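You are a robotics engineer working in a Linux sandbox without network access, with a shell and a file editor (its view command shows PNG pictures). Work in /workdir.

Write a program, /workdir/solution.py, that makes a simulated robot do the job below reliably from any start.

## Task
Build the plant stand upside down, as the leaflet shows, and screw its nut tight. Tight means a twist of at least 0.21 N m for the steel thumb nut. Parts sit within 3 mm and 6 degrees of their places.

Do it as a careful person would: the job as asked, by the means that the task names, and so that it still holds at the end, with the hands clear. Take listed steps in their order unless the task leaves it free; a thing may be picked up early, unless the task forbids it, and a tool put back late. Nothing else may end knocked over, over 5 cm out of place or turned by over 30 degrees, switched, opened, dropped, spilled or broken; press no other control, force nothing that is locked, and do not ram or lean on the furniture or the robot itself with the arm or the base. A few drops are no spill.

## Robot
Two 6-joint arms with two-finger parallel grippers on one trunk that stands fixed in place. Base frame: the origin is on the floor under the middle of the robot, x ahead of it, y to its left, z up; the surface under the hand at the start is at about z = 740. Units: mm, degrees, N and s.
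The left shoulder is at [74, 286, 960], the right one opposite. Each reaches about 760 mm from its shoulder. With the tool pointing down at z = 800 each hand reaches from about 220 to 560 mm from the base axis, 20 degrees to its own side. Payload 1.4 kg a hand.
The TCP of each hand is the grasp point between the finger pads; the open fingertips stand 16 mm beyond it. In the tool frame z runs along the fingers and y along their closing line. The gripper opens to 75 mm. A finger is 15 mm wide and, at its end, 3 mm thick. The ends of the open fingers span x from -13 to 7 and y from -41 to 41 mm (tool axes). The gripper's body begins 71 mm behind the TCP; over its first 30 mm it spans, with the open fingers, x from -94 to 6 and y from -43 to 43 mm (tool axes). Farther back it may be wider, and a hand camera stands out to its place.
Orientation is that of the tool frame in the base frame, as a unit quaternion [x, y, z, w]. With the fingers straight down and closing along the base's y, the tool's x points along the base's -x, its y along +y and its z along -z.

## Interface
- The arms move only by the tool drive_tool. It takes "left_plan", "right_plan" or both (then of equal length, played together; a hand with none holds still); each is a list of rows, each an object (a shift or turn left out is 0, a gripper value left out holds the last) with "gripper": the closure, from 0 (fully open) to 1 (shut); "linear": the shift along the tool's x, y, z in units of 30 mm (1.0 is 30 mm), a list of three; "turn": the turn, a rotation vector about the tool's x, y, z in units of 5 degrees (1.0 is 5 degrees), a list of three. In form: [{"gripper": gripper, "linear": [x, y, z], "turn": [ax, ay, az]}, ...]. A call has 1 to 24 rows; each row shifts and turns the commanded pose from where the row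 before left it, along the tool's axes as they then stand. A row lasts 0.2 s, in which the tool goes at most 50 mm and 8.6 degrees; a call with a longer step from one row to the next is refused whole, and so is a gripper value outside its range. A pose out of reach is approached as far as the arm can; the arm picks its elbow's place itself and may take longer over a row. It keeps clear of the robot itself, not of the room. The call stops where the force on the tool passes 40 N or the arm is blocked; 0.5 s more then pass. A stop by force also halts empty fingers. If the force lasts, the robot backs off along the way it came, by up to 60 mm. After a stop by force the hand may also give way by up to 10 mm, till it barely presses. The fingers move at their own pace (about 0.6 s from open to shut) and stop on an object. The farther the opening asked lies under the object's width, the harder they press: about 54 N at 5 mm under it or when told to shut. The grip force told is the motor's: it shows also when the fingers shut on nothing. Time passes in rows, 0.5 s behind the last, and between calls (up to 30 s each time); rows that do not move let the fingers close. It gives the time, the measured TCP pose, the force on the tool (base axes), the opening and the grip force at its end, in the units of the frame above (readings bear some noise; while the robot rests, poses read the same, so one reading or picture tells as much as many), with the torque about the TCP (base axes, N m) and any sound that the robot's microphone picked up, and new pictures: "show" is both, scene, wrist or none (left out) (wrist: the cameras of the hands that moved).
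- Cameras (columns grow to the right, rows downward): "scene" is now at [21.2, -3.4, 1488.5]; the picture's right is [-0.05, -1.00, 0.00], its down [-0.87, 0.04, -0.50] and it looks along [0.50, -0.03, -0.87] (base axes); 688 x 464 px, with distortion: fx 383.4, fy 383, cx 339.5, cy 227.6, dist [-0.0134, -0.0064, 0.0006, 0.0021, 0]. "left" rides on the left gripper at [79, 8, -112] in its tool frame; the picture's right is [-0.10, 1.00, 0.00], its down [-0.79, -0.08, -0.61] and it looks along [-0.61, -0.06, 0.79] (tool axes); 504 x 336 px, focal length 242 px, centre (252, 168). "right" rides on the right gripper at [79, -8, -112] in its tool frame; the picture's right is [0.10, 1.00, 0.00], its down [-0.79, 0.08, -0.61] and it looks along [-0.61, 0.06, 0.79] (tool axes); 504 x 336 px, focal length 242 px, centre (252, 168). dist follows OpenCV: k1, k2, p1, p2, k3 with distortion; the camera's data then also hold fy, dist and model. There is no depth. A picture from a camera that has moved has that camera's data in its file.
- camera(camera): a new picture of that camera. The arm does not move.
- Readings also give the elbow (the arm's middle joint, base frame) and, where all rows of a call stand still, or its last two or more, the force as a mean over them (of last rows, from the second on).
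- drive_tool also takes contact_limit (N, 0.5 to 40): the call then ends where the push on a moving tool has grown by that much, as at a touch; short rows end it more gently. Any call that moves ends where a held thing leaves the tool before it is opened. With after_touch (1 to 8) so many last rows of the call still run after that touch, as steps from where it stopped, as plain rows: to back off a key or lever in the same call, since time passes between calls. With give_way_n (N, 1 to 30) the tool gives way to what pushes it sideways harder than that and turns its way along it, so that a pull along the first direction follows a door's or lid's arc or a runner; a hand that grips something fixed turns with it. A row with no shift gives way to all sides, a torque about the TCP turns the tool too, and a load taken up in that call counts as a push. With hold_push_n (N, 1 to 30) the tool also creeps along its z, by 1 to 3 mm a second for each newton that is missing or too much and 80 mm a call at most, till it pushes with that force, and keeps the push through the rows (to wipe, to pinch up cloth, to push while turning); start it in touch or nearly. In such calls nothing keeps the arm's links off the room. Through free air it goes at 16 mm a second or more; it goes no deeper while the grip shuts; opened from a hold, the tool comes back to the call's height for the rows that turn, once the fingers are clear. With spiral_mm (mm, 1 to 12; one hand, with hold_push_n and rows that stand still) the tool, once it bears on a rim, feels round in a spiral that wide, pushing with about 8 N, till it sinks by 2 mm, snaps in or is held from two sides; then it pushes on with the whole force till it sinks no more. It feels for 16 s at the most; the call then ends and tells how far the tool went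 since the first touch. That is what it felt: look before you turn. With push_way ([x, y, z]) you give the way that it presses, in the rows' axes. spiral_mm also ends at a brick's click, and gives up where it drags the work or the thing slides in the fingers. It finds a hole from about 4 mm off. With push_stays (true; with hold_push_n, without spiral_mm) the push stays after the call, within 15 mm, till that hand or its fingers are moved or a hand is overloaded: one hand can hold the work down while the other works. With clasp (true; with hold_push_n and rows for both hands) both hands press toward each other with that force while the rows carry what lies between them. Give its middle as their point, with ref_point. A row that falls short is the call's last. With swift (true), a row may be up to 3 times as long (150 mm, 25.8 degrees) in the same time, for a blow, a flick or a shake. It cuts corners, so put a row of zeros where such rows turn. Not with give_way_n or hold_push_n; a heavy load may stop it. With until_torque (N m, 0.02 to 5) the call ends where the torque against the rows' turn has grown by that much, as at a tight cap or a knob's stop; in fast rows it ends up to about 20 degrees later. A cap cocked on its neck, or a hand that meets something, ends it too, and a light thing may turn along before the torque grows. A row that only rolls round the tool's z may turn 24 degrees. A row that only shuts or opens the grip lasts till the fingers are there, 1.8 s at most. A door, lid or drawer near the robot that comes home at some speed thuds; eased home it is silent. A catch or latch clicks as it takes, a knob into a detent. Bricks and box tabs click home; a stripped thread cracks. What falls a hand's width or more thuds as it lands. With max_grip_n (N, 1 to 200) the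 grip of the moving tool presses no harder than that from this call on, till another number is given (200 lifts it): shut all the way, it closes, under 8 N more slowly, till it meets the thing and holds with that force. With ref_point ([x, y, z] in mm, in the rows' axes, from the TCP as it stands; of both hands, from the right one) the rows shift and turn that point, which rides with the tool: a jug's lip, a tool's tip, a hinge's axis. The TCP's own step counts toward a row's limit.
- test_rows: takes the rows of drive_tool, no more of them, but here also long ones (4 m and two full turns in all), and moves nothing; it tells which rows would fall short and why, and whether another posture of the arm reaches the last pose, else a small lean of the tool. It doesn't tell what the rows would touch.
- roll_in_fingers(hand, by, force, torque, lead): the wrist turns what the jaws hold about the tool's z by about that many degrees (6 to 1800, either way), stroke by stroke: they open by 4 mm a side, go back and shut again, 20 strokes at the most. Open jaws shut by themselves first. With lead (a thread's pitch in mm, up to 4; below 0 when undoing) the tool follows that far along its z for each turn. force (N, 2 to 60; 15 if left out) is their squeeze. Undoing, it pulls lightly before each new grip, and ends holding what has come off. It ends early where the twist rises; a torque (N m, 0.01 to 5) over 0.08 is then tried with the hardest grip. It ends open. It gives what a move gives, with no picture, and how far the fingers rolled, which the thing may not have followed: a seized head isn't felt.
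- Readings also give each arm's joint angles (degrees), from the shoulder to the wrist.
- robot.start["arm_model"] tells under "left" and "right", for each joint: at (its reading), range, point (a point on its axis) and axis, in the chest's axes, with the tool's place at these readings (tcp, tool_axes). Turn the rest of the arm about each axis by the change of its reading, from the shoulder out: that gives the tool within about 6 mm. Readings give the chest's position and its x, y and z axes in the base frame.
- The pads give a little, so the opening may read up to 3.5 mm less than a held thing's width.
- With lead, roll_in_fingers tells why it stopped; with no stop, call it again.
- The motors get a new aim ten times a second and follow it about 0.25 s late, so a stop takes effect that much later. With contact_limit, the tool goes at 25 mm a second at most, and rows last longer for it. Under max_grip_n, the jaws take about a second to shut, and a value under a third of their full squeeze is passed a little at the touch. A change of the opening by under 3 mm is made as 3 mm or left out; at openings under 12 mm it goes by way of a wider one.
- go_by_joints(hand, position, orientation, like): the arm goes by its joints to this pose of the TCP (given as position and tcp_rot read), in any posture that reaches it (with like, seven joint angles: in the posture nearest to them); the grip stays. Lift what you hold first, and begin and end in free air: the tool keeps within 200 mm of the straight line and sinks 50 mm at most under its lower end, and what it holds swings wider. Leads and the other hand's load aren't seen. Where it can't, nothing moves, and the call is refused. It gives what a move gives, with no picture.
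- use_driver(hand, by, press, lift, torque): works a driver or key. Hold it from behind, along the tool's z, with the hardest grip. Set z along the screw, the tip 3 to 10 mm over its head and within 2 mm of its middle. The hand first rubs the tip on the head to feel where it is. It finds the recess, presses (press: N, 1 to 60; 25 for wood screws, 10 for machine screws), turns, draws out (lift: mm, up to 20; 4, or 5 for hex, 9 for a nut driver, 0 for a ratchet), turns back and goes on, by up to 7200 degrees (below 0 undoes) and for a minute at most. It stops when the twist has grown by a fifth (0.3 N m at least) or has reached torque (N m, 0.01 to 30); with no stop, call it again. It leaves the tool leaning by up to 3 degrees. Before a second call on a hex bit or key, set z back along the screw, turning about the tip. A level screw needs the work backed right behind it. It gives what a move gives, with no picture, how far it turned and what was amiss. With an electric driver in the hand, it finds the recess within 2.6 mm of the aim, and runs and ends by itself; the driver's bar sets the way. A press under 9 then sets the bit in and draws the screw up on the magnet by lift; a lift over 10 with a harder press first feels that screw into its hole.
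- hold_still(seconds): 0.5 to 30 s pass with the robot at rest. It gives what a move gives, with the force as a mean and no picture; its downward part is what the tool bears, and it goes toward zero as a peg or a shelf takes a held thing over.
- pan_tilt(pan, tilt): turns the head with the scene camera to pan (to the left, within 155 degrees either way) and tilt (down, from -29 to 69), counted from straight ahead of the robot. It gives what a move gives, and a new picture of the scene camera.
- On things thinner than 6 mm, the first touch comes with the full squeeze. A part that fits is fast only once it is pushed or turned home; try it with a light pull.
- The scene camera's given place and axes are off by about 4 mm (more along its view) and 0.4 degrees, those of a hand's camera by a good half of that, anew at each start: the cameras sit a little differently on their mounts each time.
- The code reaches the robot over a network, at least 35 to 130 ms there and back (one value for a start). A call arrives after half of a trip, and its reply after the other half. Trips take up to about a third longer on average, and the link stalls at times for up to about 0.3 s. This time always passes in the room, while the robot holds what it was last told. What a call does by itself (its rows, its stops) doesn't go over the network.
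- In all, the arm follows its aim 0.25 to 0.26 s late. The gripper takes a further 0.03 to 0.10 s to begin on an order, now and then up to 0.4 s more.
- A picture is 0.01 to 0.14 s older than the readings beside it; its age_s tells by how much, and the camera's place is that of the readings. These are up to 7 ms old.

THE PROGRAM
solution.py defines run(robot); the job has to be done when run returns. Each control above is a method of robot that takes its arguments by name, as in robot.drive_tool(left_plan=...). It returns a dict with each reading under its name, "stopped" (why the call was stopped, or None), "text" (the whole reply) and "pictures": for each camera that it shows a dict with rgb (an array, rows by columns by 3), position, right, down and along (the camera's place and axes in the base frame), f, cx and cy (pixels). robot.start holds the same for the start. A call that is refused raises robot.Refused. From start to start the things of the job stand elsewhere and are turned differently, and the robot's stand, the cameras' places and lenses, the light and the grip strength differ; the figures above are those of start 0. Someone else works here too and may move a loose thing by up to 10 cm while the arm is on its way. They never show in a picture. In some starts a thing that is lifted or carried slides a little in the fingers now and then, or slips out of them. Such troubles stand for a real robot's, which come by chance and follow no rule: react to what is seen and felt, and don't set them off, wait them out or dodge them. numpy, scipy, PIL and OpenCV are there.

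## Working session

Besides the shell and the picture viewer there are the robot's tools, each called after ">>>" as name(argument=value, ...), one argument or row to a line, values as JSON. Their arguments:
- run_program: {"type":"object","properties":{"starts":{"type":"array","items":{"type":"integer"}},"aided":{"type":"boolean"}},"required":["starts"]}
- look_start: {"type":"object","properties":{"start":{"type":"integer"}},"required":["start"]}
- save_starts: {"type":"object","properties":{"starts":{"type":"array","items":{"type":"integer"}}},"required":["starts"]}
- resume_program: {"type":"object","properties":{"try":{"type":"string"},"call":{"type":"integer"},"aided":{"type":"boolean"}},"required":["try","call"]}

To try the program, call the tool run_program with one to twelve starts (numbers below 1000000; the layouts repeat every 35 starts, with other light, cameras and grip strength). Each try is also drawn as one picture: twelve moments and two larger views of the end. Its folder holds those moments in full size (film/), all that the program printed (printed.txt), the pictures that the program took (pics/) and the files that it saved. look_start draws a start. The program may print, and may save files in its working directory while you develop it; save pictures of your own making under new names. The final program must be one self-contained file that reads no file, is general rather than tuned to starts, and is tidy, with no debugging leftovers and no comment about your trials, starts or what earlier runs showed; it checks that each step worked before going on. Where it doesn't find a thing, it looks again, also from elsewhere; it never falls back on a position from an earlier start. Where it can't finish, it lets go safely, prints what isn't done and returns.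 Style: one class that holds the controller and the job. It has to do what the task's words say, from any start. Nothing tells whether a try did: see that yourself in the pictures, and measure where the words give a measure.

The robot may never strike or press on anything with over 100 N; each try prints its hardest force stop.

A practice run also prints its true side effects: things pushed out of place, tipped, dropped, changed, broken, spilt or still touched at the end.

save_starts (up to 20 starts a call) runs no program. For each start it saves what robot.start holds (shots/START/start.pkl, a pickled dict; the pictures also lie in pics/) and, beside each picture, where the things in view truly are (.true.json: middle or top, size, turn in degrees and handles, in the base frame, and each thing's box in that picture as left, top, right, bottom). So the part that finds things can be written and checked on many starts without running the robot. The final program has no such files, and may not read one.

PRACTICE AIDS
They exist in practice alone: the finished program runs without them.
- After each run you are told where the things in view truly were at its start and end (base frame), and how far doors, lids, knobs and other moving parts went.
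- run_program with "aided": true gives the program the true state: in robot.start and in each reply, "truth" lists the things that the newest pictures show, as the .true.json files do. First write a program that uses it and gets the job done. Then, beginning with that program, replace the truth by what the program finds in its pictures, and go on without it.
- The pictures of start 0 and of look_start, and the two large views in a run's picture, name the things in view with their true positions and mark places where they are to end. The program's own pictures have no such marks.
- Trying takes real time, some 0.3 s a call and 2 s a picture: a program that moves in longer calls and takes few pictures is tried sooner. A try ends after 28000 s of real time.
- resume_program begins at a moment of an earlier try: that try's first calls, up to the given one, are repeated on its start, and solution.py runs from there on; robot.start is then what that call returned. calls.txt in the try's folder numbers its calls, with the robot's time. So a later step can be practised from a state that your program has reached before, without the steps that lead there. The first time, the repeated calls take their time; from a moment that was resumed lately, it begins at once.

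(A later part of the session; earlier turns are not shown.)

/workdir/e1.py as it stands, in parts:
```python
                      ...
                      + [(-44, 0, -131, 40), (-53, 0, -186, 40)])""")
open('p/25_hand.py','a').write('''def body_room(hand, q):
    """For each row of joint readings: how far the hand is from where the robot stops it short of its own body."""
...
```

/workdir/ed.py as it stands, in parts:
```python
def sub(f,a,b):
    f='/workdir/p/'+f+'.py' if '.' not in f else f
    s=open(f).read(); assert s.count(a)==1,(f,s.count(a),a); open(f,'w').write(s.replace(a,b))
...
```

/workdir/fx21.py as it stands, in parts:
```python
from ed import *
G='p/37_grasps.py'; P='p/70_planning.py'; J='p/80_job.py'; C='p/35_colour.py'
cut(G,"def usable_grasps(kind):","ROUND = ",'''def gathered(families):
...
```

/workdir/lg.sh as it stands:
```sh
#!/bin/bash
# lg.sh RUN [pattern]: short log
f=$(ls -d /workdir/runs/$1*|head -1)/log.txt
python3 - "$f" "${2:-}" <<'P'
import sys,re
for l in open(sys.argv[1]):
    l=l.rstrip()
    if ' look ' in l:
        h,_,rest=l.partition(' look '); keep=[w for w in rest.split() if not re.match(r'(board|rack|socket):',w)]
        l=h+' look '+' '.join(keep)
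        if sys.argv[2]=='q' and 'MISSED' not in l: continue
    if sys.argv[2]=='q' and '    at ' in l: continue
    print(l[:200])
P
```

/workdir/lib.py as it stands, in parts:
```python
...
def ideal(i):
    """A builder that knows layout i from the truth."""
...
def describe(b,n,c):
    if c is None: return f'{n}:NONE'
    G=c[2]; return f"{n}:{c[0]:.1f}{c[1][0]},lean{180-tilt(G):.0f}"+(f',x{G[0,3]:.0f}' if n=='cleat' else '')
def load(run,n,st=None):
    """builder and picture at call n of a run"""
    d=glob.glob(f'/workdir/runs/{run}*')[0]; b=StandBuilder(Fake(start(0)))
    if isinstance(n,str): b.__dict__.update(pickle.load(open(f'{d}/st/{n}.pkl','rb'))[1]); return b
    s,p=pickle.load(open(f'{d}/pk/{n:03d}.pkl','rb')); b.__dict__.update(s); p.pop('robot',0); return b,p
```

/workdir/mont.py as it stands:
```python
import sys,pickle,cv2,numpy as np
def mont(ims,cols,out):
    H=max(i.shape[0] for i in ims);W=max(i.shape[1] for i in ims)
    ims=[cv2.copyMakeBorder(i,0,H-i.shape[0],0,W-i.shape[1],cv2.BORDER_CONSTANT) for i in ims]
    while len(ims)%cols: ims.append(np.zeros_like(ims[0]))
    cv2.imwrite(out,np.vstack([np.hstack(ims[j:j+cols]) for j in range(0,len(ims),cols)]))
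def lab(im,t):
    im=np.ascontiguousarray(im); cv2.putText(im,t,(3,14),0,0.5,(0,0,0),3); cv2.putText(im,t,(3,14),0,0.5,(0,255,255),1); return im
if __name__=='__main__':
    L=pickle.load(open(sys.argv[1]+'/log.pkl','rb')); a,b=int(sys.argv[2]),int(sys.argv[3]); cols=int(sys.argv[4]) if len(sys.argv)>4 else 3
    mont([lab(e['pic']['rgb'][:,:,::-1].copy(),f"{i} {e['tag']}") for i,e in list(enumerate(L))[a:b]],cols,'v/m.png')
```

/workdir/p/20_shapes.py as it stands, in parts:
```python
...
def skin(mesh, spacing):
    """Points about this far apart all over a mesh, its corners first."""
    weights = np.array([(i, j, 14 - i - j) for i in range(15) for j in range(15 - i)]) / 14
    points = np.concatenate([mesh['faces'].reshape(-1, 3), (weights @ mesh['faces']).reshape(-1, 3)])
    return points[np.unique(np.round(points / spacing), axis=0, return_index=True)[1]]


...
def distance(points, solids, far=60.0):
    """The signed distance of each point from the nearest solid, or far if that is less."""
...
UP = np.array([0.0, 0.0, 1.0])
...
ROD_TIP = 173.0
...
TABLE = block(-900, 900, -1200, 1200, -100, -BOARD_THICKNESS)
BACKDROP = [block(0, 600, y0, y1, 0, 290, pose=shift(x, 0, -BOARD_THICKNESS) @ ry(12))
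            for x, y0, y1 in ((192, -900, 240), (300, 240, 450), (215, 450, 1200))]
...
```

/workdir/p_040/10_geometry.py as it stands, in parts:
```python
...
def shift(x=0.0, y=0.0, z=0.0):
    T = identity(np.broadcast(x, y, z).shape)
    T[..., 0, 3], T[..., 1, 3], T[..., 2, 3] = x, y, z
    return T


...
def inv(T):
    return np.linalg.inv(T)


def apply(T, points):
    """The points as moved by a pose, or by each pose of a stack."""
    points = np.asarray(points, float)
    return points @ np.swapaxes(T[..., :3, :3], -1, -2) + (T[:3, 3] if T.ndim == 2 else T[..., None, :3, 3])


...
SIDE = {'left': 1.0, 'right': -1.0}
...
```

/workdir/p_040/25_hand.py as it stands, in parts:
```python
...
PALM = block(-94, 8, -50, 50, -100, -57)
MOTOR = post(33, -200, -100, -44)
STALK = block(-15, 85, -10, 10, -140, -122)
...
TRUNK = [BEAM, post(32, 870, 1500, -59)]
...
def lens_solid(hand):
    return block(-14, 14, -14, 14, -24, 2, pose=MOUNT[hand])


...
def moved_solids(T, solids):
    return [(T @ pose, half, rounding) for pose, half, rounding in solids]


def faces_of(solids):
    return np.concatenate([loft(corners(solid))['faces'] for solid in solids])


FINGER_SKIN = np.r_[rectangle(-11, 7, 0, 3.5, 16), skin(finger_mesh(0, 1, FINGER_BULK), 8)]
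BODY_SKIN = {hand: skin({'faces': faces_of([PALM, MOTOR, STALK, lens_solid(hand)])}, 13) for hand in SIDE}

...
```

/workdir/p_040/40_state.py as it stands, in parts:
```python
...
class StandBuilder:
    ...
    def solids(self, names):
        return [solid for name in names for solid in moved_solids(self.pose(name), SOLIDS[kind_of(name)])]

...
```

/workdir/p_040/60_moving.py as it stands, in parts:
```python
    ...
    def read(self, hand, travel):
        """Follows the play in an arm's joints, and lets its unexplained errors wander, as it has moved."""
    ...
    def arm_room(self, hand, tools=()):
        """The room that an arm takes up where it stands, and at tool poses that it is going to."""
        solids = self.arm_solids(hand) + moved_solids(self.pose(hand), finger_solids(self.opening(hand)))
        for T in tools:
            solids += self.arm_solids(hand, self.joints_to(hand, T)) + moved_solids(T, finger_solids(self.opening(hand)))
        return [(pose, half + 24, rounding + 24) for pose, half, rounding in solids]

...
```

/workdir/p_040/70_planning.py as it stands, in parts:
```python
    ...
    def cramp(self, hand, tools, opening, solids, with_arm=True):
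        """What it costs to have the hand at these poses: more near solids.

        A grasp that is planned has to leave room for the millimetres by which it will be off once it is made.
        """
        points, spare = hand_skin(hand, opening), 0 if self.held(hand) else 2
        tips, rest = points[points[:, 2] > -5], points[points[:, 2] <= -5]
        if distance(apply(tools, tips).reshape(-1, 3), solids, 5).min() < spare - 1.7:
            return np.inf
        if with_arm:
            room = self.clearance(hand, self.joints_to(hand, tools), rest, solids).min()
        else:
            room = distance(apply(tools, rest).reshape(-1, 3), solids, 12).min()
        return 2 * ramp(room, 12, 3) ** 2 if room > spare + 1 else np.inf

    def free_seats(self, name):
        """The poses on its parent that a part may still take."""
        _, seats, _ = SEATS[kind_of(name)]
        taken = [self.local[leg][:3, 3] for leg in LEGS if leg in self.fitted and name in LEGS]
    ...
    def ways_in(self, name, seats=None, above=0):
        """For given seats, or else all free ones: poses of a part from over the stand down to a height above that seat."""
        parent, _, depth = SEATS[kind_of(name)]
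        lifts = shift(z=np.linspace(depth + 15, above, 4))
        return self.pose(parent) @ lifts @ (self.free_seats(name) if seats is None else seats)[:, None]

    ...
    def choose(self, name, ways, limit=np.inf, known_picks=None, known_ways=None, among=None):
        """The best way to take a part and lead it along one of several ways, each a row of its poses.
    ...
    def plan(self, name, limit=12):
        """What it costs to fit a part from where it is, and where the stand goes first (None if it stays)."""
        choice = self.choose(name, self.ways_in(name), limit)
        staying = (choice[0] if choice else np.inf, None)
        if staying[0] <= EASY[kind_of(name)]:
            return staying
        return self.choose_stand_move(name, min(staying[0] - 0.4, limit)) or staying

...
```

```bash
cd /workdir; cat p/60_moving.py
```

```text
    # ------------------------------------------------------------ moving

    def lead(self, hand, q, way, push=0.0):
        """The degrees by which an arm's aims must lead its joints: for their friction, the load and a downward push."""
        weight, middle = self.load(hand)
        point = self.local[self.held(hand)][:3, 3] if self.held(hand) else np.zeros(3)
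        return (self.trim[hand] + way * (JOINT_DRAG + JOINT_PLAY) + bend(hand, q, middle, weight * UP)
                + bend(hand, q, point, -push * UP))

    def drive(self, hand, path, free=True, push=0.0, **limits):
        """Leads an arm through joint readings, a row each, pushing down by so many N. False if it did not get there.

        In free air, what the arm falls short by is added to later aims.
        """
        aim, before, way, steps = self.aim[hand], self.wanted[hand], self.way[hand], []
        for q, force in zip(path, np.broadcast_to(push, len(path))):
            way = np.clip(way + (q - before) / 0.15, -1, 1)
            led = np.clip(q + self.lead(hand, q, way, force), JOINT_RANGE[0] + 0.3, JOINT_RANGE[1] - 0.3)
            steps += [(part, q, way) for part in between(aim, links(hand, led)[6], 48, 8.4)]
            aim, before = steps[-1][0], q
        if not all(self.send(hand, steps[first:first + 24], **limits) for first in range(0, len(steps), 24)):
            return False
        if free:
            short = self.wanted[hand] + self.way[hand] * JOINT_PLAY - self.joints[hand]
            self.trim[hand] = np.clip(self.trim[hand] + 0.35 * short, -1.5, 1.5)
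        return True

    def rows(self, hand, aims):
        """The plan that takes a hand's commanded pose through these poses."""
        steps = [twist(inv(a) @ b) for a, b in zip([self.aim[hand], *aims], aims)]
        return {hand + '_plan': [{'linear': list(step[:3] / 30), 'turn': list(np.degrees(step[3:]) / 5),
                                  'gripper': self.closure[hand]} for step in steps]}

    def rows_in_reach(self, hand, aims):
        """Through how many of these poses the robot would let an arm go."""
        fault = re.search(r'fall short: row (\d+)', self.robot.test_rows(**self.rows(hand, aims))['text'])
        return int(fault[1]) - 1 if fault else len(aims)

    def send(self, hand, steps, **limits):
        """Runs steps (aim, wanted joints, their way) as far as they are in reach. False if that is not all the way."""
        aims, wanted, ways = zip(*steps)
        count = self.rows_in_reach(hand, aims) if self.crowded(hand, np.array(wanted)) else len(aims)
        if not count:
            return False
        self.reply = self.robot.drive_tool(**self.rows(hand, aims[:count]), **limits)
        travel = np.abs(np.diff([self.wanted[hand], *wanted[:count]], axis=0)).sum(0)
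        self.aim[hand], self.wanted[hand], self.way[hand] = steps[count - 1]
        self.read(hand, travel)
        if self.reply['stopped']:
            self.aim[hand], self.wanted[hand] = tool_reading(self.reply, hand), self.joints[hand]
        elif 'out of reach' in self.reply['text']:
            self.wanted[hand] = self.joints[hand]
            self.aim[hand] = links(hand, self.joints[hand] + self.lead(hand, self.joints[hand], 0))[6]
        else:
            return count == len(aims)
        return False

    def crowded(self, hand, q):
        """Whether the robot might stop an arm on its way through these joint readings, short of itself."""
        points = np.r_[HAND_BALLS[:, :3], BODY_SKIN[hand][::8]]
        return self.clearance(hand, q, points, self.arm_room(OTHER[hand])).min() < 38

    def read(self, hand, travel):
        """Follows the play in an arm's joints, and lets its unexplained errors wander, as it has moved."""
        q = joints_for(hand, tool_reading(self.reply, hand))
        moved = q - self.joints[hand]
        self.slack[hand] = np.where(travel > 1.5, self.way[hand], np.clip(self.slack[hand] + moved / 0.13, -1, 1))
        self.joints[hand] = q
        for what, degrees in FADING.items():
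            keep, at = np.exp(-(1.6 + np.linalg.norm(travel)) / degrees), self.slot[hand, what]
            self.errors[at] *= keep
            self.covariance[at, :] *= keep
            self.covariance[:, at] *= keep
            self.covariance[at, at] += (1 - keep ** 2) * ARM_ERRORS[what]

    def goal(self, hand):
        """Where the tool was last meant to be."""
        q = self.wanted[hand]
        return self.base(hand) @ links(hand, q + self.joint_error(hand, q))[6]

    def follow(self, hand, poses, **limits):
        return self.drive(hand, self.joints_to(hand, np.asarray(poses)), **limits)

    def line(self, hand, T, mm=12, degrees=4, **limits):
        """Moves the tool straight to a pose, by at most so much a row."""
        return self.follow(hand, between(self.goal(hand), T, mm, degrees), **limits)

    def settle(self, hand, T, tolerance, point=(0, 0, 0), tries=4):
        """Nudges the tool till a point that rides with it is within a tolerance of where it is at T."""
        for _ in range(tries):
            miss = apply(T, point) - apply(self.pose(hand), point)
            if np.linalg.norm(miss * [1, 1, 0.6]) < tolerance and angle_of(inv(T) @ self.pose(hand)) < 0.8:
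                return True
            if not self.line(hand, T):
                break
        return False

    def grip(self, hand, opening, **limits):
        """Opens or shuts the fingers where the hand is. Gives the opening that they reach."""
        self.closure[hand] = float(np.clip(1 - opening / FULL_OPENING, 0, 1))
        self.send(hand, [(self.aim[hand], self.wanted[hand], self.way[hand])] * 3, **limits)
        return self.opening(hand)

    # ------------------------------------------------------------ keeping clear

    def obstacles(self, hand, leave_out=(), other_arm=True):
        things = [name for name in self.local if name not in [*leave_out, *self.riders(hand)]]
        solids = self.solids(things) + moved_solids(self.pose('board'), [TABLE, *BACKDROP]) + TRUNK
        other = OTHER[hand]
        if other_arm:
            solids += self.arm_room(other)
        return solids

    def arm_room(self, hand, tools=()):
        """The room that an arm takes up where it stands, and at tool poses that it is going to."""
        solids = self.arm_solids(hand) + moved_solids(self.pose(hand), finger_solids(self.opening(hand)))
        for T in tools:
            solids += self.arm_solids(hand, self.joints_to(hand, T)) + moved_solids(T, finger_solids(self.opening(hand)))
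        return [(pose, half + 24, rounding + 24) for pose, half, rounding in solids]

    def make_room(self, hand, tools):
        """Parks the other hand if it is near tool poses that this one is going to."""
        points = np.r_[hand_skin(hand, FULL_OPENING), self.carried(hand)]
        if self.clearance(hand, self.joints_to(hand, np.array(tools)), points, self.arm_room(OTHER[hand])).min() < 14:
            self.park(OTHER[hand])

    def carried(self, carrier):
        """Points all over a thing, or over what a hand holds, and over all that rides on it, in its axes."""
        points = [apply(inv(self.pose(carrier)) @ self.pose(name), SKIN[kind_of(name)])
                  for name in self.riders(carrier) if name not in SIDE]
        return np.concatenate(points + [np.zeros((0, 3))])

    def clearance(self, hand, q, points, solids):
        """For each row of joint readings: how far the arm, and points that ride with its tool, are from solids."""
        frames = self.base(hand) @ np.array(links(hand, q + self.joint_error(hand, q)))
        result = distance(apply(frames[6], points).reshape(-1, 3), solids, 40).reshape(len(q), len(points)).min(1)
        result = np.minimum(result, body_room(hand, q) - 3)
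        balls = np.concatenate([apply(frames[link], centres) for link, _, centres in ARM_BALLS], 1)
        radii = np.concatenate([[radius] * len(centres) for _, radius, centres in ARM_BALLS])
        return np.minimum(result, (distance(balls.reshape(-1, 3), solids, 90).reshape(balls.shape[:2]) - radii).min(1))

    def doubt(self, hand):
        """How unsure the tool's place over the board is, in mm."""
        slopes = self.relative_slopes(hand, self.slopes('board'))[:3]
        return np.sqrt(np.trace(slopes @ self.covariance @ slopes.T))

    def route(self, hand, goal, count, margin):
        """Joint readings from here to a goal, between which the arm and its load keep clear. None if none.

        The way leads over poses above its ends and so many random ones.
        """
        start, solids = self.wanted[hand], self.obstacles(hand)
        points = np.r_[hand_skin(hand, self.opening(hand)), self.carried(hand),
                       self.carried(hand)[::2] - 10 * self.pose(hand)[2, :3]]
        ends = np.array([start, goal])
        tools = self.base(hand) @ links(hand, ends + self.joint_error(hand, ends))[6]
        margin, at_ends = min(margin + 1.5 * self.doubt(hand), 38), self.clearance(hand, ends, points, solids)
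        lifted = np.array([shift(z=up) @ T @ shift(z=-back) for T in tools
                           for up, back in ((50, 0), (110, 0), (190, 0), (30, 50), (90, 70), (170, 90))])
        share, width = self.rng.uniform(size=(count, 1)), self.rng.uniform(0.4, 1.6, (count, 1))
        scattered = start + (goal - start) * share + width * self.rng.normal([0, -18, 5, 0, 0, 0], [14, 14, 20, 22, 14, 14], (count, 6))
        stops = np.r_[self.joints_to(hand, lifted), scattered]
        stops = stops[joint_room(stops) > 3]
        nodes = np.r_[ends, stops[self.clearance(hand, stops, points, solids) > margin]]
        length = np.linalg.norm((nodes[:, None] - nodes) * [8, 8, 6, 4, 3, 2], axis=2)

        def open_between(a, b):
            q = np.linspace(nodes[a], nodes[b], int(length[a, b] / 14) + 3)
            marks = apply(links(hand, q)[6], [(0, 0, 0), (80, 0, -110)])[:, None]
            away = np.linalg.norm(marks - apply(links(hand, ends)[6], [(0, 0, 0), (80, 0, -110)]), axis=3).max(2)
            needed = np.minimum(margin, (at_ends - 1.5 + 0.12 * away).min(1))
            return all((self.clearance(hand, q[part], points, solids) > needed[part]).all()
                       for part in (slice(2, None, 4), slice(None)))

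        queue, before = [(0, 0, 0, 0)], {}
        for _ in range(6 * count):
            if not queue or 1 in before:
                break
            _, cost, node, origin = heapq.heappop(queue)
            if node not in before and (node == 0 or open_between(origin, node)):
                before[node] = origin
                for other in set(range(len(nodes))) - set(before):
                    so_far = cost + length[node, other] + 40
                    heapq.heappush(queue, (so_far + 1.5 * length[other, 1], so_far, other, node))
        if 1 not in before:
            return None
        chain = [1]
        while chain[-1]:
            chain.append(before[chain[-1]])
        return nodes[chain[::-1]]

    def travel(self, hand, T):
        """Takes the tool to a pose through free air. False if there is no way or the arm was stopped."""
        for count, margin in ((60, 12), (200, 7)):
            route = self.route(hand, self.joints_to(hand, T), count, margin)
            if route is not None:
                break
        else:
            return False
        path = []
        for a, b in zip(route, route[1:]):
            tools = links(hand, np.linspace(a, b, 21))[6]
            steps = inv(tools[:-1]) @ tools[1:]
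            rows = 20 * max(np.linalg.norm(steps[:, :3, 3], axis=1).max() / (34 if self.held(hand) else 44),
                            angle_of(steps).max() / 7.8)
            speed = np.r_[0.4, np.ones(max(int(np.ceil(rows - 0.95)), 0)), 0.4, 0.15]
            path += list(a + (b - a) * (np.cumsum(speed) / speed.sum())[:, None])
        return self.drive(hand, path)

    def reach(self, hand, T):
        """Travels to a pose, if need be after parking the other hand."""
        return self.travel(hand, T) or (self.holding(hand) is not False and self.park(OTHER[hand]) and self.travel(hand, T))

    def park(self, hand):
        """Takes a hand up and aside, out of the scene camera's view of the board."""
        middle = self.pose('board')[:3, 3]
        bearing = np.clip(np.degrees(np.arctan2(middle[1], middle[0])), -50, 50) / 2 + 47 * SIDE[hand]
        T = shoulder(hand) @ rz(bearing) @ shift(270, 0, 50) @ DOWN
        return np.linalg.norm((self.pose(hand) - T)[:3, 3]) < 40 or self.travel(hand, T)

    def go_and_see(self, hand, targets, ranges, heights, cost, keep_off=()):
        """Takes a hand's camera to where it has a free view of points. False if it finds no such place."""
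        for _ in range(4):
            T = self.viewpoint(hand, targets, ranges, heights, cost, keep_off)
            if T is None or self.travel(hand, T):
                return T is not None
            self.failed[hand].append(T)
        return False

    def viewpoint(self, hand, targets, ranges, heights, cost, keep_off):
        """The best tool pose for a view of points, at given ranges and heights in degrees. None if there is none."""
        middle = targets.mean(0)
        bearing, height, reach, roll = grid(np.arange(0, 360, 15), heights, ranges, np.arange(-150, 151, 30))
        sights = shift(*middle) @ rz(bearing) @ ry(90 + height) @ shift(z=-reach)
        tools = sights @ rz(90 + roll) @ rx(-19) @ inv(MOUNT[hand])
        q = self.joints_to(hand, tools)
        costs = np.abs(q - self.wanted[hand]) @ [1, 1, 0.7, 0.5, 0.5, 0.4] / 100 + (reach - min(ranges)) / 60
        costs += ramp(joint_room(q), 18, 5) + cost(sights[:, :3, 2]) + np.abs(roll) / 300 + self.mistrust(hand, tools, 4)
        order = np.argsort(costs)
        order = order[joint_room(q[order]) > 5][:900]
        solids, points = self.obstacles(hand) + list(keep_off), hand_skin(hand, self.opening(hand))
        screen = np.concatenate([apply(self.pose(name), MESH[kind_of(name)]['faces']) for name in self.local]
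                                + [faces_of([BEAM] + self.arm_solids(OTHER[hand])),
                                   apply(self.pose(OTHER[hand]),
                                         fingers_mesh(self.opening(OTHER[hand]), FINGER_BULK)['faces'])])
        best = (np.inf, None)
        for first in range(0, len(order), 30):
            some = order[first:first + 30]
            if costs[some[0]] > best[0]:
                break
            for i in some[self.clearance(hand, q[some], points, solids) > min(18 + 1.5 * self.doubt(hand), 39)]:
                view = inv(tools[i] @ MOUNT[hand])
                covered = hidden(apply(view, targets), apply(view, screen), 30).mean()
                best = min(best, (costs[i] + 4 * covered, tools[i]), key=lambda item: item[0])
        return best[1]
```

```bash
cd /workdir; grep -n "def skin" -A14 p/*.py | cut -d- -f3- | head -20; grep -n "def distance" -A20 p/*.py | cut -d- -f3-; grep -n "^def post" -A6 p/*.py | cut -d- -f3-; grep -n "^def block" -A6 p/*.py| cut -d- -f3-; grep -n "^SOLIDS" -A16 p/*.py | cut -d- -f3-; grep -n "def arm_solids" -A12 p/*.py | cut -d- -f3-
```

```text
p/20_shapes.py:65:def skin(mesh, spacing):
    """Points about this far apart all over a mesh, its corners first."""
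    weights = np.array([(i, j, 14 - i - j) for i in range(15) for j in range(15 - i)]) / 14
    points = np.concatenate([mesh['faces'].reshape(-1, 3), (weights @ mesh['faces']).reshape(-1, 3)])
    return points[np.unique(np.round(points / spacing), axis=0, return_index=True)[1]]


def block(x0, x1, y0, y1, z0, z1, rounding=0.0, pose=np.eye(4)):
    return (pose @ shift((x0 + x1) / 2, (y0 + y1) / 2, (z0 + z1) / 2),
            np.array([x1 - x0, y1 - y0, z1 - z0]) / 2, rounding)


def post(radius, z0, z1, x=0.0, pose=np.eye(4)):
    return block(x - radius, x + radius, -radius, radius, z0, z1, radius, pose)

p/20_shapes.py:90:def distance(points, solids, far=60.0):
    """The signed distance of each point from the nearest solid, or far if that is less."""
    result = np.full(len(points), far, float)
    x, y, z = np.ascontiguousarray(points.T)
    for pose, half, rounding in solids:
        (cx, cy, cz), (ex, ey, ez) = pose[:3, 3], np.abs(pose[:3, :3]) @ half + far
        near = np.flatnonzero(np.abs(z - cz) < ez)
        near = near[(np.abs(x[near] - cx) < ex) & (np.abs(y[near] - cy) < ey)]
        out = np.abs((points[near] - pose[:3, 3]) @ pose[:3, :3]) - half + [rounding, rounding, 0]
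        side = signed_length(out[:, 0], out[:, 1]) - rounding
        result[near] = np.minimum(result[near], signed_length(side, out[:, 2]))
    return result


def core(surface, solids):
    """Points spread through the inside of solids, whose surface is given."""
    points = np.stack(grid(*np.linspace(surface.min(0), surface.max(0), 11).T), -1)
    return points[distance(points, solids) < 0]


def signed_length(a, b):
p/20_shapes.py:77:def post(radius, z0, z1, x=0.0, pose=np.eye(4)):
    return block(x - radius, x + radius, -radius, radius, z0, z1, radius, pose)


def corners(solid):
    """The lower and the upper ring of a solid."""
    pose, half, rounding = solid
p/20_shapes.py:72:def block(x0, x1, y0, y1, z0, z1, rounding=0.0, pose=np.eye(4)):
    return (pose @ shift((x0 + x1) / 2, (y0 + y1) / 2, (z0 + z1) / 2),
            np.array([x1 - x0, y1 - y0, z1 - z0]) / 2, rounding)


def post(radius, z0, z1, x=0.0, pose=np.eye(4)):
    return block(x - radius, x + radius, -radius, radius, z0, z1, radius, pose)
p/20_shapes.py:182:SOLIDS = {
    'top': [post(86.7, 0, 16), post(3.8, 16, ROD_TIP), post(3.8, 16, 29, 48), post(3.8, 16, 29, -48)],
    'cleat': [block(-65, 65, -22, 22, 0, 18)],
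    'pillar': [block(-12, 12, -12, 12, 0, 16), post(19.9, 16, 24), post(14.5, 24, 45), post(18, 45, 81),
               block(-24, 24, -24, 24, 81, 127, 20)],
    'leg': leg_solids(),
    'plate': [post(30, 0, 2.9), post(10.45, 2.9, 12)],
    'nut': [post(9.1, 0, 4.4), post(14.8, 4.4, 17.1)],
    'board': [block(-160, 160, -400, 400, -BOARD_THICKNESS, 0)],
    'rack': [block(-43, 43, -117, 117, 0, 3.7), block(-39, -14.8, -114, 114, 0, 32),
             block(18.9, 27.5, -114, 114, 0, 21.4)],
    'socket': [block(-45, 45, -45, 45, 0, 4), block(-30, 30, -30, 30, 0, 22)],
}
SKIN = {kind: skin(mesh, 8) for kind, mesh in MESH.items()}
CORE = {kind: core(SKIN[kind], solids) for kind, solids in SOLIDS.items() if kind in SKIN}
WEIGHT = {'top': 2.8, 'cleat': 0.6, 'pillar': 0.8, 'leg': 0.3, 'plate': 0.9, 'nut': 0.85}
LEGS = ['leg1', 'leg2', 'leg3', 'leg4']
p/40_state.py:170:    def arm_solids(self, hand, q=None):
        """An arm with its hand, without the fingers: as it stands, or at other joint readings."""
        true = self.true_joints(hand) if q is None else q + self.joint_error(hand, q)
        frames = self.base(hand) @ np.array(links(hand, true))
        solids = [moved_solids(frames[i], [solid])[0] for i, solid in enumerate(ARM_SOLIDS)]
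        return solids + moved_solids(frames[6], [PALM, MOTOR, STALK, lens_solid(hand)])

    def load(self, hand):
        """The weight of what a hand carries, and where its middle is in the tool's axes."""
        names = self.riders(hand)[1:]
        if not names:
            return 0.0, np.zeros(3)
        weights = [WEIGHT[kind_of(name)] for name in names]
```

```bash
cd /workdir; export OMP_NUM_THREADS=1 OPENBLAS_NUM_THREADS=1; cat > fx29.py <<'E'
from ed import *
sub('p/25_hand.py',"BODY_SKIN = {hand: skin({'faces': faces_of([PALM, MOTOR, STALK, lens_solid(hand)])}, 13) for hand in SIDE}",
"BODY = {hand: [PALM, MOTOR, STALK, lens_solid(hand)] for hand in SIDE}\nBODY_SKIN = {hand: skin({'faces': faces_of(solids)}, 13) for hand, solids in BODY.items()}")
sub('p/40_state.py',"moved_solids(frames[6], [PALM, MOTOR, STALK, lens_solid(hand)])","moved_solids(frames[6], BODY[hand])")
sub('p/70_planning.py',"""            room = distance(apply(tools, rest).reshape(-1, 3), solids, 12).min()
""","""            room = distance(apply(tools, rest).reshape(-1, 3), solids, 12).min()
        for pose, half, _ in solids:
            if room > 0 and half[2] > 10 * half[0]:  # a rod is thin enough to pass between the points of a skin
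                axis = apply(inv(tools) @ pose, np.linspace(-half, half, 30) * UP)
                room = min(room, distance(axis.reshape(-1, 3), BODY[hand], 16).min() - half[0])
""")
E
python fx29.py; grep -n "^BACKDROP" -A4 p/*.py | cut -d: -f2-; grep -n "^TABLE" p/*.py; ./mk.sh >/dev/null; cat > y10.py <<'E'
from lib import *
b=ideal(0)
for n in b.local:
    for pose,half,_ in b.solids([n]):
        if half[2]>10*half[0]: print(n,half)
for s in TRUNK+[TABLE,*BACKDROP]+b.arm_room('left'):
    if s[1][2]>10*s[1][0]: print('other',s[1])
for i in range(35):
    b=ideal(i); t=time.time(); c,T=b.plan('cleat')
    if T is not None: b.local['top']=inv(b.pose('board'))@T
    ch=b.choose('cleat',b.ways_in('cleat'))
    print(i,f'{c:.1f}',T is not None,describe(b,'cleat',ch), np.round(ch[2][:3,3]) if ch else None,f'{time.time()-t:.0f}s')
E
python y10.py
```

```text
203:BACKDROP = [block(0, 600, y0, y1, 0, 290, pose=shift(x, 0, -BOARD_THICKNESS) @ ry(12))
p/20_shapes.py-204-            for x, y0, y1 in ((192, -900, 240), (300, 240, 450), (215, 450, 1200))]
p/20_shapes.py-205-
p/20_shapes.py-206-

p/20_shapes.py:202:TABLE = block(-900, 900, -1200, 1200, -100, -BOARD_THICKNESS)
top [ 3.8  3.8 78.5]
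0 3.7 True cleat:2.8l,lean30,x-41 [-41.   0.  21.] 2s
1 3.7 True cleat:2.2r,lean45,x43 [43. -0. 19.] 2s
2 2.8 True cleat:2.0l,lean30,x-41 [-41.   0.  21.] 1s
3 2.2 True cleat:2.0l,lean30,x41 [41.  0. 21.] 2s
4 inf False cleat:NONE None 1s
5 2.9 False cleat:2.9l,lean45,x-43 [-43.   0.  19.] 0s
6 2.4 False cleat:2.4l,lean30,x-41 [-41.   0.  21.] 0s
7 3.5 True cleat:2.2r,lean45,x43 [43. -0. 19.] 2s
8 2.3 False cleat:2.3l,lean45,x-43 [-43.   0.  19.] 0s
9 inf False cleat:NONE None 1s
10 4.7 True cleat:2.5r,lean40,x48 [48. -0. 20.] 2s
11 2.5 False cleat:2.5l,lean45,x43 [43. -0. 19.] 0s
12 inf False cleat:NONE None 1s
13 3.0 True cleat:2.1l,lean30,x-41 [-41.   0.  21.] 2s
14 2.2 False cleat:2.2l,lean45,x43 [43. -0. 19.] 0s
15 2.1 False cleat:2.1l,lean30,x-41 [-41.   0.  21.] 0s
16 2.3 True cleat:2.0l,lean30,x-41 [-41.   0.  21.] 2s
17 2.7 False cleat:2.7l,lean45,x43 [43. -0. 19.] 0s
18 2.9 False cleat:2.9l,lean25,x52 [52.  0. 21.] 0s
19 2.9 False cleat:2.9l,lean30,x-41 [-41.   0.  21.] 0s
20 2.7 False cleat:2.7l,lean35,x-60 [-60.   0.  20.] 0s
21 2.3 True cleat:2.2r,lean45,x43 [43. -0. 19.] 3s
22 3.0 False cleat:3.0l,lean45,x-43 [-43.   0.  19.] 0s
23 4.1 True cleat:2.2l,lean45,x-43 [-43.   0.  19.] 2s
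24 2.8 False cleat:2.8l,lean30,x-41 [-41.   0.  21.] 0s
25 3.1 False cleat:3.1l,lean45,x43 [43. -0. 19.] 0s
26 3.6 True cleat:3.2l,lean25,x52 [52.  0. 21.] 1s
27 2.2 False cleat:2.2l,lean45,x-43 [-43.   0.  19.] 0s
28 6.8 True cleat:6.5r,lean25,x52 [52.  0. 21.] 2s
29 2.2 False cleat:2.2l,lean45,x43 [43. -0. 19.] 0s
30 2.8 True cleat:2.2r,lean45,x43 [43. -0. 19.] 2s
31 inf False cleat:NONE None 2s
32 4.2 True cleat:2.2r,lean30,x41 [41.  0. 21.] 2s
33 4.2 False cleat:4.2l,lean25,x52 [52.  0. 21.] 2s
34 4.9 True cleat:3.6l,lean25,x-58 [-58.   0.  21.] 2s
```

```bash
cd /workdir; export OMP_NUM_THREADS=1 OPENBLAS_NUM_THREADS=1; cat lib.py | head -60; ls runs | tail -40 | tr '\n' ' '; for s in 040_start276 040_start292 040_start273; do echo == $s; ./lg.sh $s q | grep -n -i -m14 "cleat\|move" | cut -c1-170; done
```

```text
import os,glob,pickle,sys,time,json
exec(''.join(open(f).read() for f in sorted(glob.glob('/workdir/p/[1-8]*.py'))))
from mont import mont,lab
np.set_printoptions(precision=2,suppress=True,linewidth=170)
def draw(pic,outs,box_=None,k=2,gamma=.8):
    x0,y0,x1,y1=box_ or (0,0,*pic['rgb'].shape[1::-1])
    im=pic['rgb'][y0:y1,x0:x1,::-1].astype(np.float32)/255
    im=(np.clip(cv2.resize(im,None,fx=k,fy=k,interpolation=cv2.INTER_CUBIC),0,1)**gamma*255).astype(np.uint8).copy()
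    for uv in outs:
        for u,v in uv: cv2.circle(im,(int((u-x0+.5)*k*16-8),int((v-y0+.5)*k*16-8)),10 if k<3 else 16,(255,0,255),-1,cv2.LINE_AA,4)
    return im
def start(i): return pickle.load(open(f'/workdir/shots/{i}/start.pkl','rb'))
def overlay(b,pic,box_=None,k=2,gamma=.8,text=''):
    v=inv(b.eye(pic['camera'])); im=draw(pic,[outline(pic,MESH[kind_of(n)],v@b.pose(n),b.screen(pic,[n]),3 if k>1.5 else 5)['pixels'] for n in b.local],box_,k,gamma)
    return lab(im,text)
class Fake:
    def __init__(s,st): s.start=st
def ideal(i):
    """A builder that knows layout i from the truth."""
    from g2 import true_world
    W=true_world(i); b=StandBuilder(Fake(start(i%35))); z=spread(.1,.1); b.covariance*=1e-4
    b.put('board',None,W['board'],z)
    for n,l in HOLDERS.items(): b.put(n,'board',l,z)
    for l in LEGS: b.put(l,'rack',IN_RACK[l],z)
    for n in('top','cleat','pillar','plate','nut'):
        if n not in W: W[n]=W['board']@shift(0,350,0)
        T=W[n]
        if n=='pillar' and W.get('pillar_tilt',0)>45: T=T@shift(z=63.5)@rz(90)@ry(W['pillar_tilt'])@shift(z=-63.5); T=shift(z=(752 if apply(T,[0,0,63.5])[2]>768 else 740)-apply(T,SKIN[n])[:,2].min())@T
        b.put(n,'board',inv(W['board'])@T,z)
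    return b
def describe(b,n,c):
    if c is None: return f'{n}:NONE'
    G=c[2]; return f"{n}:{c[0]:.1f}{c[1][0]},lean{180-tilt(G):.0f}"+(f',x{G[0,3]:.0f}' if n=='cleat' else '')
def load(run,n,st=None):
    """builder and picture at call n of a run"""
    d=glob.glob(f'/workdir/runs/{run}*')[0]; b=StandBuilder(Fake(start(0)))
    if isinstance(n,str): b.__dict__.update(pickle.load(open(f'{d}/st/{n}.pkl','rb'))[1]); return b
    s,p=pickle.load(open(f'{d}/pk/{n:03d}.pkl','rb')); b.__dict__.update(s); p.pop('robot',0); return b,p
037_start229 037_start230 037_start231 037_start242 038_start245 038_start246 038_start247 038_start248 038_start249 038_start250 038_start251 038_start252 038_start253 038_start254 038_start255 038_start256 039_start257 039_start258 039_start259 039_start260 039_start261 039_start262 039_start263 039_start264 039_start265 039_start266 039_start267 039_start268 040_start269 040_start270 040_start271 040_start272 040_start273 040_start274 040_start275 040_start276 040_start277 040_start278 040_start279 040_start292 == 040_start276
3:[2 5s] find cleat True [329.7 189.5 752.2] yaw 31 tilt 0 cleat:0.94/86/0
8:[18 46s] find cleat True [331.3 189.  752.1] yaw 31 tilt 0 cleat:0.95/268/0
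9:[18 46s] locate cleat True
12:[21 58s] move stand [474.1 -20.  752.5] 90 -> [364.3 -10.4 752. ] 60
16:[39 78s] take cleat left lean 30 [-5.   0.  21.4]
18:[54 95s] MARK cleat_held
19:[64 123s] MARK cleat_gate
20:[70 128s] enter cleat True
21:[80 136s] cleat seated at [ 0.4 -0.4  0.4] False
22:[80 136s] MARK cleat_done
48:[214 308s] find top True [362.9 -10.7 751.8] yaw 60 tilt 0 top:0.56/303/0 cleat:0.78/168/2 pillar:0.76/287/3 leg1:0.80/61/0 leg2:0.86/26/0
50:[214 308s] move stand [362.9 -10.7 751.8] 60 -> [334.2 -30.2 751.9] 30
61:[284 408s] find top True [334.4 -29.9 751.8] yaw 31 tilt 0 top:0.50/223/0 WIDE-top:0.50/221/0 cleat:0.84/145/1 pillar:0.82/227/2 leg1:0.66/158/8 leg2:0.64/106/15 leg3:
63:[284 408s] move stand [334.4 -29.9 751.8] 31 -> [334.3 -29.3 751.9] -59
== 040_start292
3:[3 8s] find cleat True [366.1 233.  752.4] yaw -1 tilt 0 cleat:0.82/91/1
16:[28 64s] look scene top:0.74/201/1 cleat:0.80/91/0 pillar:0.76/119/0 leg1:0.72/58/0 leg2:0.71/56/0 leg3:0.74/56/0 leg4:0.75/53/0 MISSED nut
22:[34 75s] find cleat True [364.  232.8 753.5] yaw -1 tilt 2 cleat:0.90/255/0
23:[34 75s] locate cleat True
26:[36 81s] move stand [530.5  28.5 752.7] 90 -> [400.3  18.7 752.4] 75
30:[56 104s] take cleat left lean 20 [ 9.4  0.  21.1]
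31:[59 110s] look left doubt 0.6 top:0.15/205/2 WIDE-top:0.16/211/2 cleat:0.97/258/1 nut:0.80/44/1 MISSED top
32:[61 111s] look left doubt 0.6 top:0.12/178/3 WIDE-top:0.12/187/2 cleat:0.95/299/2 nut:0.84/20/3 MISSED top
34:[66 117s] look left doubt 0.6 top:0.14/245/13 WIDE-top:0.16/233/4 cleat:0.89/216/1 nut:0.72/49/1 MISSED top
35:[66 117s] MARK cleat_held
36:[68 121s] look scene top:0.25/213/0 WIDE-top:0.28/214/3 cleat:0.83/53/1 pillar:0.75/119/0 leg1:0.71/58/0 leg2:0.71/56/0 leg3:0.75/56/0 leg4:0.72/53/0 plate:0.77/19/0 n
40:[78 148s] MARK cleat_gate
41:[84 152s] enter cleat True
42:[100 161s] cleat seated at [-0.6  0.3  0.4] False
== 040_start273
3:[3 8s] find cleat True [354.8 170.3 752.2] yaw 7 tilt 0 cleat:0.89/93/0
8:[19 49s] find cleat True [352.5 169.8 753. ] yaw 7 tilt 1 cleat:0.98/256/0
9:[19 49s] locate cleat True
12:[22 61s] move stand [352.1 -39.3 751.7] 68 -> [347.    0.7 752.1] 83
16:[38 80s] take cleat left lean 0 [-54.   0.  19.]
19:[52 104s] find cleat True [350.  169.9 752.4] yaw 7 tilt 1 cleat:0.97/206/2
20:[52 104s] locate cleat True
21:[52 104s] take cleat left lean 0 [-54.   0.  19.]
23:[63 118s] MARK cleat_held
24:[71 136s] MARK cleat_gate
25:[73 138s] look left doubt 0.7 top:0.57/333/36 WIDE-top:0.58/333/30 cleat:0.84/156/1 plate:0.86/119/6 MISSED board
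26:[75 140s] enter cleat False
27:[84 157s] MARK cleat_gate
28:[87 158s] look left doubt 0.6 top:0.55/354/41 WIDE-top:0.56/354/33 cleat:0.82/159/3 plate:0.85/121/5 MISSED board
```

```bash
cd /workdir; export OMP_NUM_THREADS=1 OPENBLAS_NUM_THREADS=1; cat > y11.py <<'E'
from lib import *
import re
axis=np.c_[np.zeros((150,2)),np.linspace(16,ROD_TIP,150)]
rows=[]
for f in sorted(glob.glob('runs/0[34]*/st/cleat_gate.pkl')):
    try: s=pickle.load(open(f,'rb'))[1]
    except Exception as e: continue
    hand=s['parent']['cleat']; g=inv(s['local']['cleat'])
    if hand not in SIDE: continue
    pts=apply(inv(shift(z=15.8)@g),axis)
    e=[distance(pts,[x],30).min()-3.8 for x in BODY[hand]]
    log=open(f.replace('st/cleat_gate.pkl','log.txt')).read()
    n=log.count('MARK cleat_gate'); m=re.findall(r'cleat seated at (\[.*?\])',log)
    tip=pts[-1]
    rows.append((round(min(e)),f[5:17],hand[0],np.round(e).astype(int),np.round(tip).astype(int),n,m[:1]))
rows.sort(key=lambda r:r[0])
for r in rows: print(*r)
E
python y11.py | cut -c1-110
```

```text
-8 035_start100 r [22 26 -8 12] [  54    0 -126] 1 ['[-0.3  0.1  0.4]']
-8 040_start275 r [24 26 -8 11] [  55    1 -126] 1 ['[ 0.5 -0.3  0.3]']
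-7 032_start82/ l [16 26 -7 11] [  54    0 -125] 1 ['[-0.3  0.2  0.4]']
-6 035_start117 l [17 26 -6  9] [  55    2 -124] 1 ['[ 0.1 -0.2  0.7]']
-6 040_start292 l [19 26 -6  8] [  57    0 -124] 1 ['[-0.6  0.3  0.4]']
-5 035_start108 l [22 26  1 -5] [  73    0 -117] 1 ['[-0.2  0.3  0.3]']
-5 039_start257 l [17 26 -5 10] [  55   -2 -124] 1 ['[-0.6 -0.1  0.6]']
-4 032_start70/ r [24 26  3 -4] [  74    0 -115] 1 ['[0.4 0.1 0.5]']
-4 033_start79/ l [22 26  2 -4] [  73    0 -116] 2 ['[-0.4  0.   0.2]']
-4 037_start226 l [22 26  2 -4] [  73   -1 -116] 1 ['[-0.3 -0.3  0.4]']
-4 037_start242 r [26 26  3 -4] [  72   -2 -116] 1 ['[ 0.2  0.3 -0. ]']
-4 039_start266 l [23 26  2 -4] [  73   -1 -116] 1 ['[-0.2  0.3  0.1]']
-4 040_start271 l [22 26  2 -4] [  72    1 -116] 1 ['[-0.2 -0.   0.3]']
-4 040_start273 l [22 26  1 -4] [  73    1 -117] 3 ['[-0.3 -0.4  0.4]']
-3 031_start77/ l [23 26  3 -3] [  73    1 -115] 1 ['[-0.3 -0.5  0.4]']
-3 033_start101 l [22 26  3 -3] [  72    2 -115] 1 ['[0.2 0.4 0.1]']
-3 034_start91/ l [22 26  2 -3] [  72   -1 -116] 1 ['[ 0.1 -0.5  0.1]']
-3 035_start103 l [22 26  2 -3] [  71    0 -116] 1 ['[-0.4  0.   0.4]']
-3 036_start213 l [23 26  2 -3] [  72    0 -116] 1 ['[-0.5  0.3 -0. ]']
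-3 036_start216 l [21 26  2 -3] [  71    1 -116] 1 ['[-0.1 -0.   0.7]']
-3 039_start261 l [22 26  3 -3] [  72    1 -116] 1 ['[-0.4  0.5  0.2]']
-3 040_start276 l [21 26  1 -3] [  71   -1 -117] 1 ['[ 0.4 -0.4  0.4]']
-2 031_start72/ l [22 26  3 -2] [  71    2 -115] 1 ['[ 0.3 -0.3  0.2]']
-2 031_start73/ l [22 26  4 -2] [  72    1 -114] 1 ['[0.3 0.3 0.4]']
-2 032_start98/ l [22 26  3 -2] [  71    1 -115] 1 ['[0.5 0.2 0.4]']
-2 034_start86/ l [22 26  3 -2] [  72   -1 -115] 1 ['[ 0.4 -0.4  0.5]']
-2 034_start96/ l [22 26  3 -2] [  71    1 -116] 1 ['[-0.4  0.2  0.4]']
-2 035_start104 l [26 26  8 -2] [  78    0 -111] 1 ['[ 0.3 -0.1  0.6]']
-2 037_start231 l [21 26  2 -2] [  71   -1 -116] 1 ['[-0.2  0.4  0.2]']
-2 040_start278 l [23 26  4 -2] [  73    0 -114] 1 ['[-0.5  0.   0.3]']
-2 040_start279 l [23 26  4 -2] [  73    0 -114] 1 ['[-0.5 -0.3  0.3]']
-1 033_start82/ l [21 26 -1  2] [  62    0 -119] 1 ['[-0.1 -0.6  0.4]']
-1 034_start94/ l [26 26  9 -1] [  78   -2 -109] 1 ['[-0.5  0.2  0.3]']
-1 040_start277 r [26 26 20 -1] [ 92  -3 -99] 1 ['[ 0.6 -0.1  0.5]']
1 035_start112 l [25 26  9  1] [  74   -1 -109] 1 ['[-0.2  0.2  0.4]']
1 035_start172 r [26 26 22  1] [ 94  -1 -98] 1 ['[ 0.4 -0.   0.6]']
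5 033_start75/ l [ 5 26 26 26] [-122    0  -73] 1 ['[ 0.5 -0.2  0.2]']
5 035_start105 l [ 5 26 26 26] [-123   -1  -74] 1 ['[-0.5  0.1  0.4]']
5 035_start132 l [ 5 26 26 26] [-123    2  -73] 1 ['[-0.1 -0.   0.3]']
5 036_start218 l [ 5 26 26 26] [-121   -1  -71] 1 ['[-0.2 -0.1  0.3]']
6 032_start92/ l [ 6 26 26 26] [-124    1  -73] 1 ['[-0.3 -0.4  0.5]']
6 033_start84/ l [ 6 26 26 26] [-123   -2  -72] 1 ['[-0.3 -0.1  0.3]']
6 034_start93/ l [ 6 26 26 26] [-124   -1  -72] 1 ['[-0.6 -0.4  0.2]']
6 034_start95/ l [ 6 26 26 26] [-123    0  -72] 1 ['[-0.3  0.3  0.2]']
6 034_start97/ l [ 6 26 26 26] [-123    0  -73] 1 ['[-0.6 -0.4  0.4]']
6 035_start128 l [ 6 26 26 26] [-123   -1  -71] 1 ['[-0.7  0.3  0.4]']
6 036_start222 l [ 6 26 26 26] [-122    0  -71] 1 ['[0.4 0.1 0.3]']
6 037_start227 l [ 6 26 26 26] [-123    2  -72] 1 ['[-0.5 -0.   0.4]']
6 039_start262 l [ 6 26 26 26] [-124    0  -73] 1 ['[-0.1 -0.1  0.4]']
7 032_start78/ l [ 7 26 26 26] [-124    0  -72] 1 ['[-0.4 -0.1  0.5]']
7 033_start92/ l [ 7 26 26 26] [-125    0  -72] 1 ['[-0.3  0.1  0.5]']
7 035_start99/ l [ 7 26 26 26] [-124    1  -71] 1 ['[-0.4 -0.1  0.2]']
7 036_start211 r [ 7 26 26 26] [-124    1  -72] 1 ['[ 0.4 -0.2  0.4]']
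7 036_start215 l [ 7 26 26 26] [-122   -2  -69] 1 ['[ 0.6 -0.2  0.3]']
7 036_start217 l [ 7 26 26 26] [-125   -1  -72] 1 ['[-0.  -0.   0.2]']
7 039_start259 l [ 7 26 26 26] [-123    2  -71] 1 ['[-0.7 -0.1  0.3]']
7 039_start268 l [ 7 26 26 26] [-122   -1  -70] 1 ['[-0.  -0.3  0.3]']
8 033_start109 l [26 26 25  8] [ 104    2 -101] 2 ['[-0.2 -0.4  0.2]']
8 035_start141 r [ 8 26 26 26] [-124    0  -71] 1 ['[-0.   0.   0.4]']
8 037_start224 l [ 8 26 26 26] [-124    0  -70] 1 ['[-0.6 -0.1  0.3]']
8 040_start272 l [ 8 26 26 26] [-125    0  -72] 1 ['[-0.2 -0.2  0.6]']
9 032_start76/ l [26 26 26  9] [102   1 -97] 1 ['[ 0.1 -0.   0.2]']
9 032_start79/ r [ 9 26 26 26] [-124    0  -68] 1 ['[ 0.7 -0.4  0.5]']
9 034_start144 l [26 26 25  9] [ 104    2 -100] 1 ['[ 0.3 -0.4  0.2]']
9 034_start88/ l [26 26 26  9] [102   0 -97] 1 ['[ 0.4 -0.   0.3]']
9 039_start263 l [26 26 26  9] [102   1 -98] 1 ['[0.5 0.3 0.2]']
10 033_start83/ l [26 26 26 10] [103   1 -96] 1 ['[ 0.3 -0.2  0.4]']
10 034_start89/ l [26 26 26 10] [103   1 -96] 1 ['[-0.1 -0.7  0.4]']
10 037_start223 l [26 26 26 10] [103   0 -96] 1 ['[ 0.4 -0.   0.5]']
10 037_start225 l [26 26 26 10] [103   2 -96] 1 ['[-0.6  0.   0.8]']
10 037_start228 l [26 26 26 10] [103   0 -96] 1 ['[ 0.3 -0.3  0.5]']
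11 032_start90/ l [11 26 26 26] [-128    1  -78] 1 ['[-0.6 -0.5  0. ]']
11 033_start85/ l [26 26 26 11] [103   0 -95] 1 ['[-0.2 -0.2  0.3]']
11 037_start229 l [26 26 26 11] [104   0 -97] 1 ['[ 0.4 -0.4  0.9]']
11 040_start269 l [26 26 26 11] [103   0 -96] 1 ['[0.4 0.2 0.7]']
11 040_start274 l [11 26 26 26] [-127    0  -67] 1 ['[-0.7  0.2  0.3]']
12 032_start75/ l [12 26 26 26] [-127    0  -66] 1 ['[ 0.1 -0.1  0. ]']
12 036_start210 l [12 26 26 26] [-127    0  -65] 1 ['[-0.2  0.3  0.5]']
12 037_start230 l [12 26 26 26] [-129    0  -79] 1 ['[-0.3 -0.4  0.2]']
13 033_start81/ l [13 26 26 26] [-129    0  -68] 1 ['[-0.4 -0.4  0.5]']
13 036_start212 r [13 26 26 26] [-130    0  -68] 1 ['[ 0.6 -0.3  0.5]']
14 039_start267 l [14 26 26 26] [-128    0  -63] 4 ['[-0.8 -0.   0.3]']
16 031_start74/ l [26 26 26 16] [111   0 -97] 1 ['[ 0.  -0.1  0.2]']
16 032_start109 l [26 26 26 16] [111   2 -97] 1 ['[-0.4 -0.1  0.3]']
16 034_start87/ l [16 26 26 26] [-130    0  -62] 1 ['[-0.5 -0.6  0.3]']
17 036_start214 l [26 26 26 17] [112  -2 -96] 1 ['[-0.5 -0.   0.5]']
18 033_start80/ l [18 26 26 26] [-130    2  -63] 1 ['[-0.5  0.   0.3]']
18 039_start264 l [26 26 26 18] [109   1 -91] 1 ['[0.5 0.2 0.7]']
19 039_start258 l [26 26 26 19] [109   1 -90] 2 ['[-0.5 -0.6  0.4]']
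20 040_start270 l [20 26 26 26] [-132    1  -56] 1 ['[-0.8 -0.   0.1]']
21 039_start260 l [26 26 26 21] [110   0 -89] 1 ['[-0.1 -0.7  0.6]']
```

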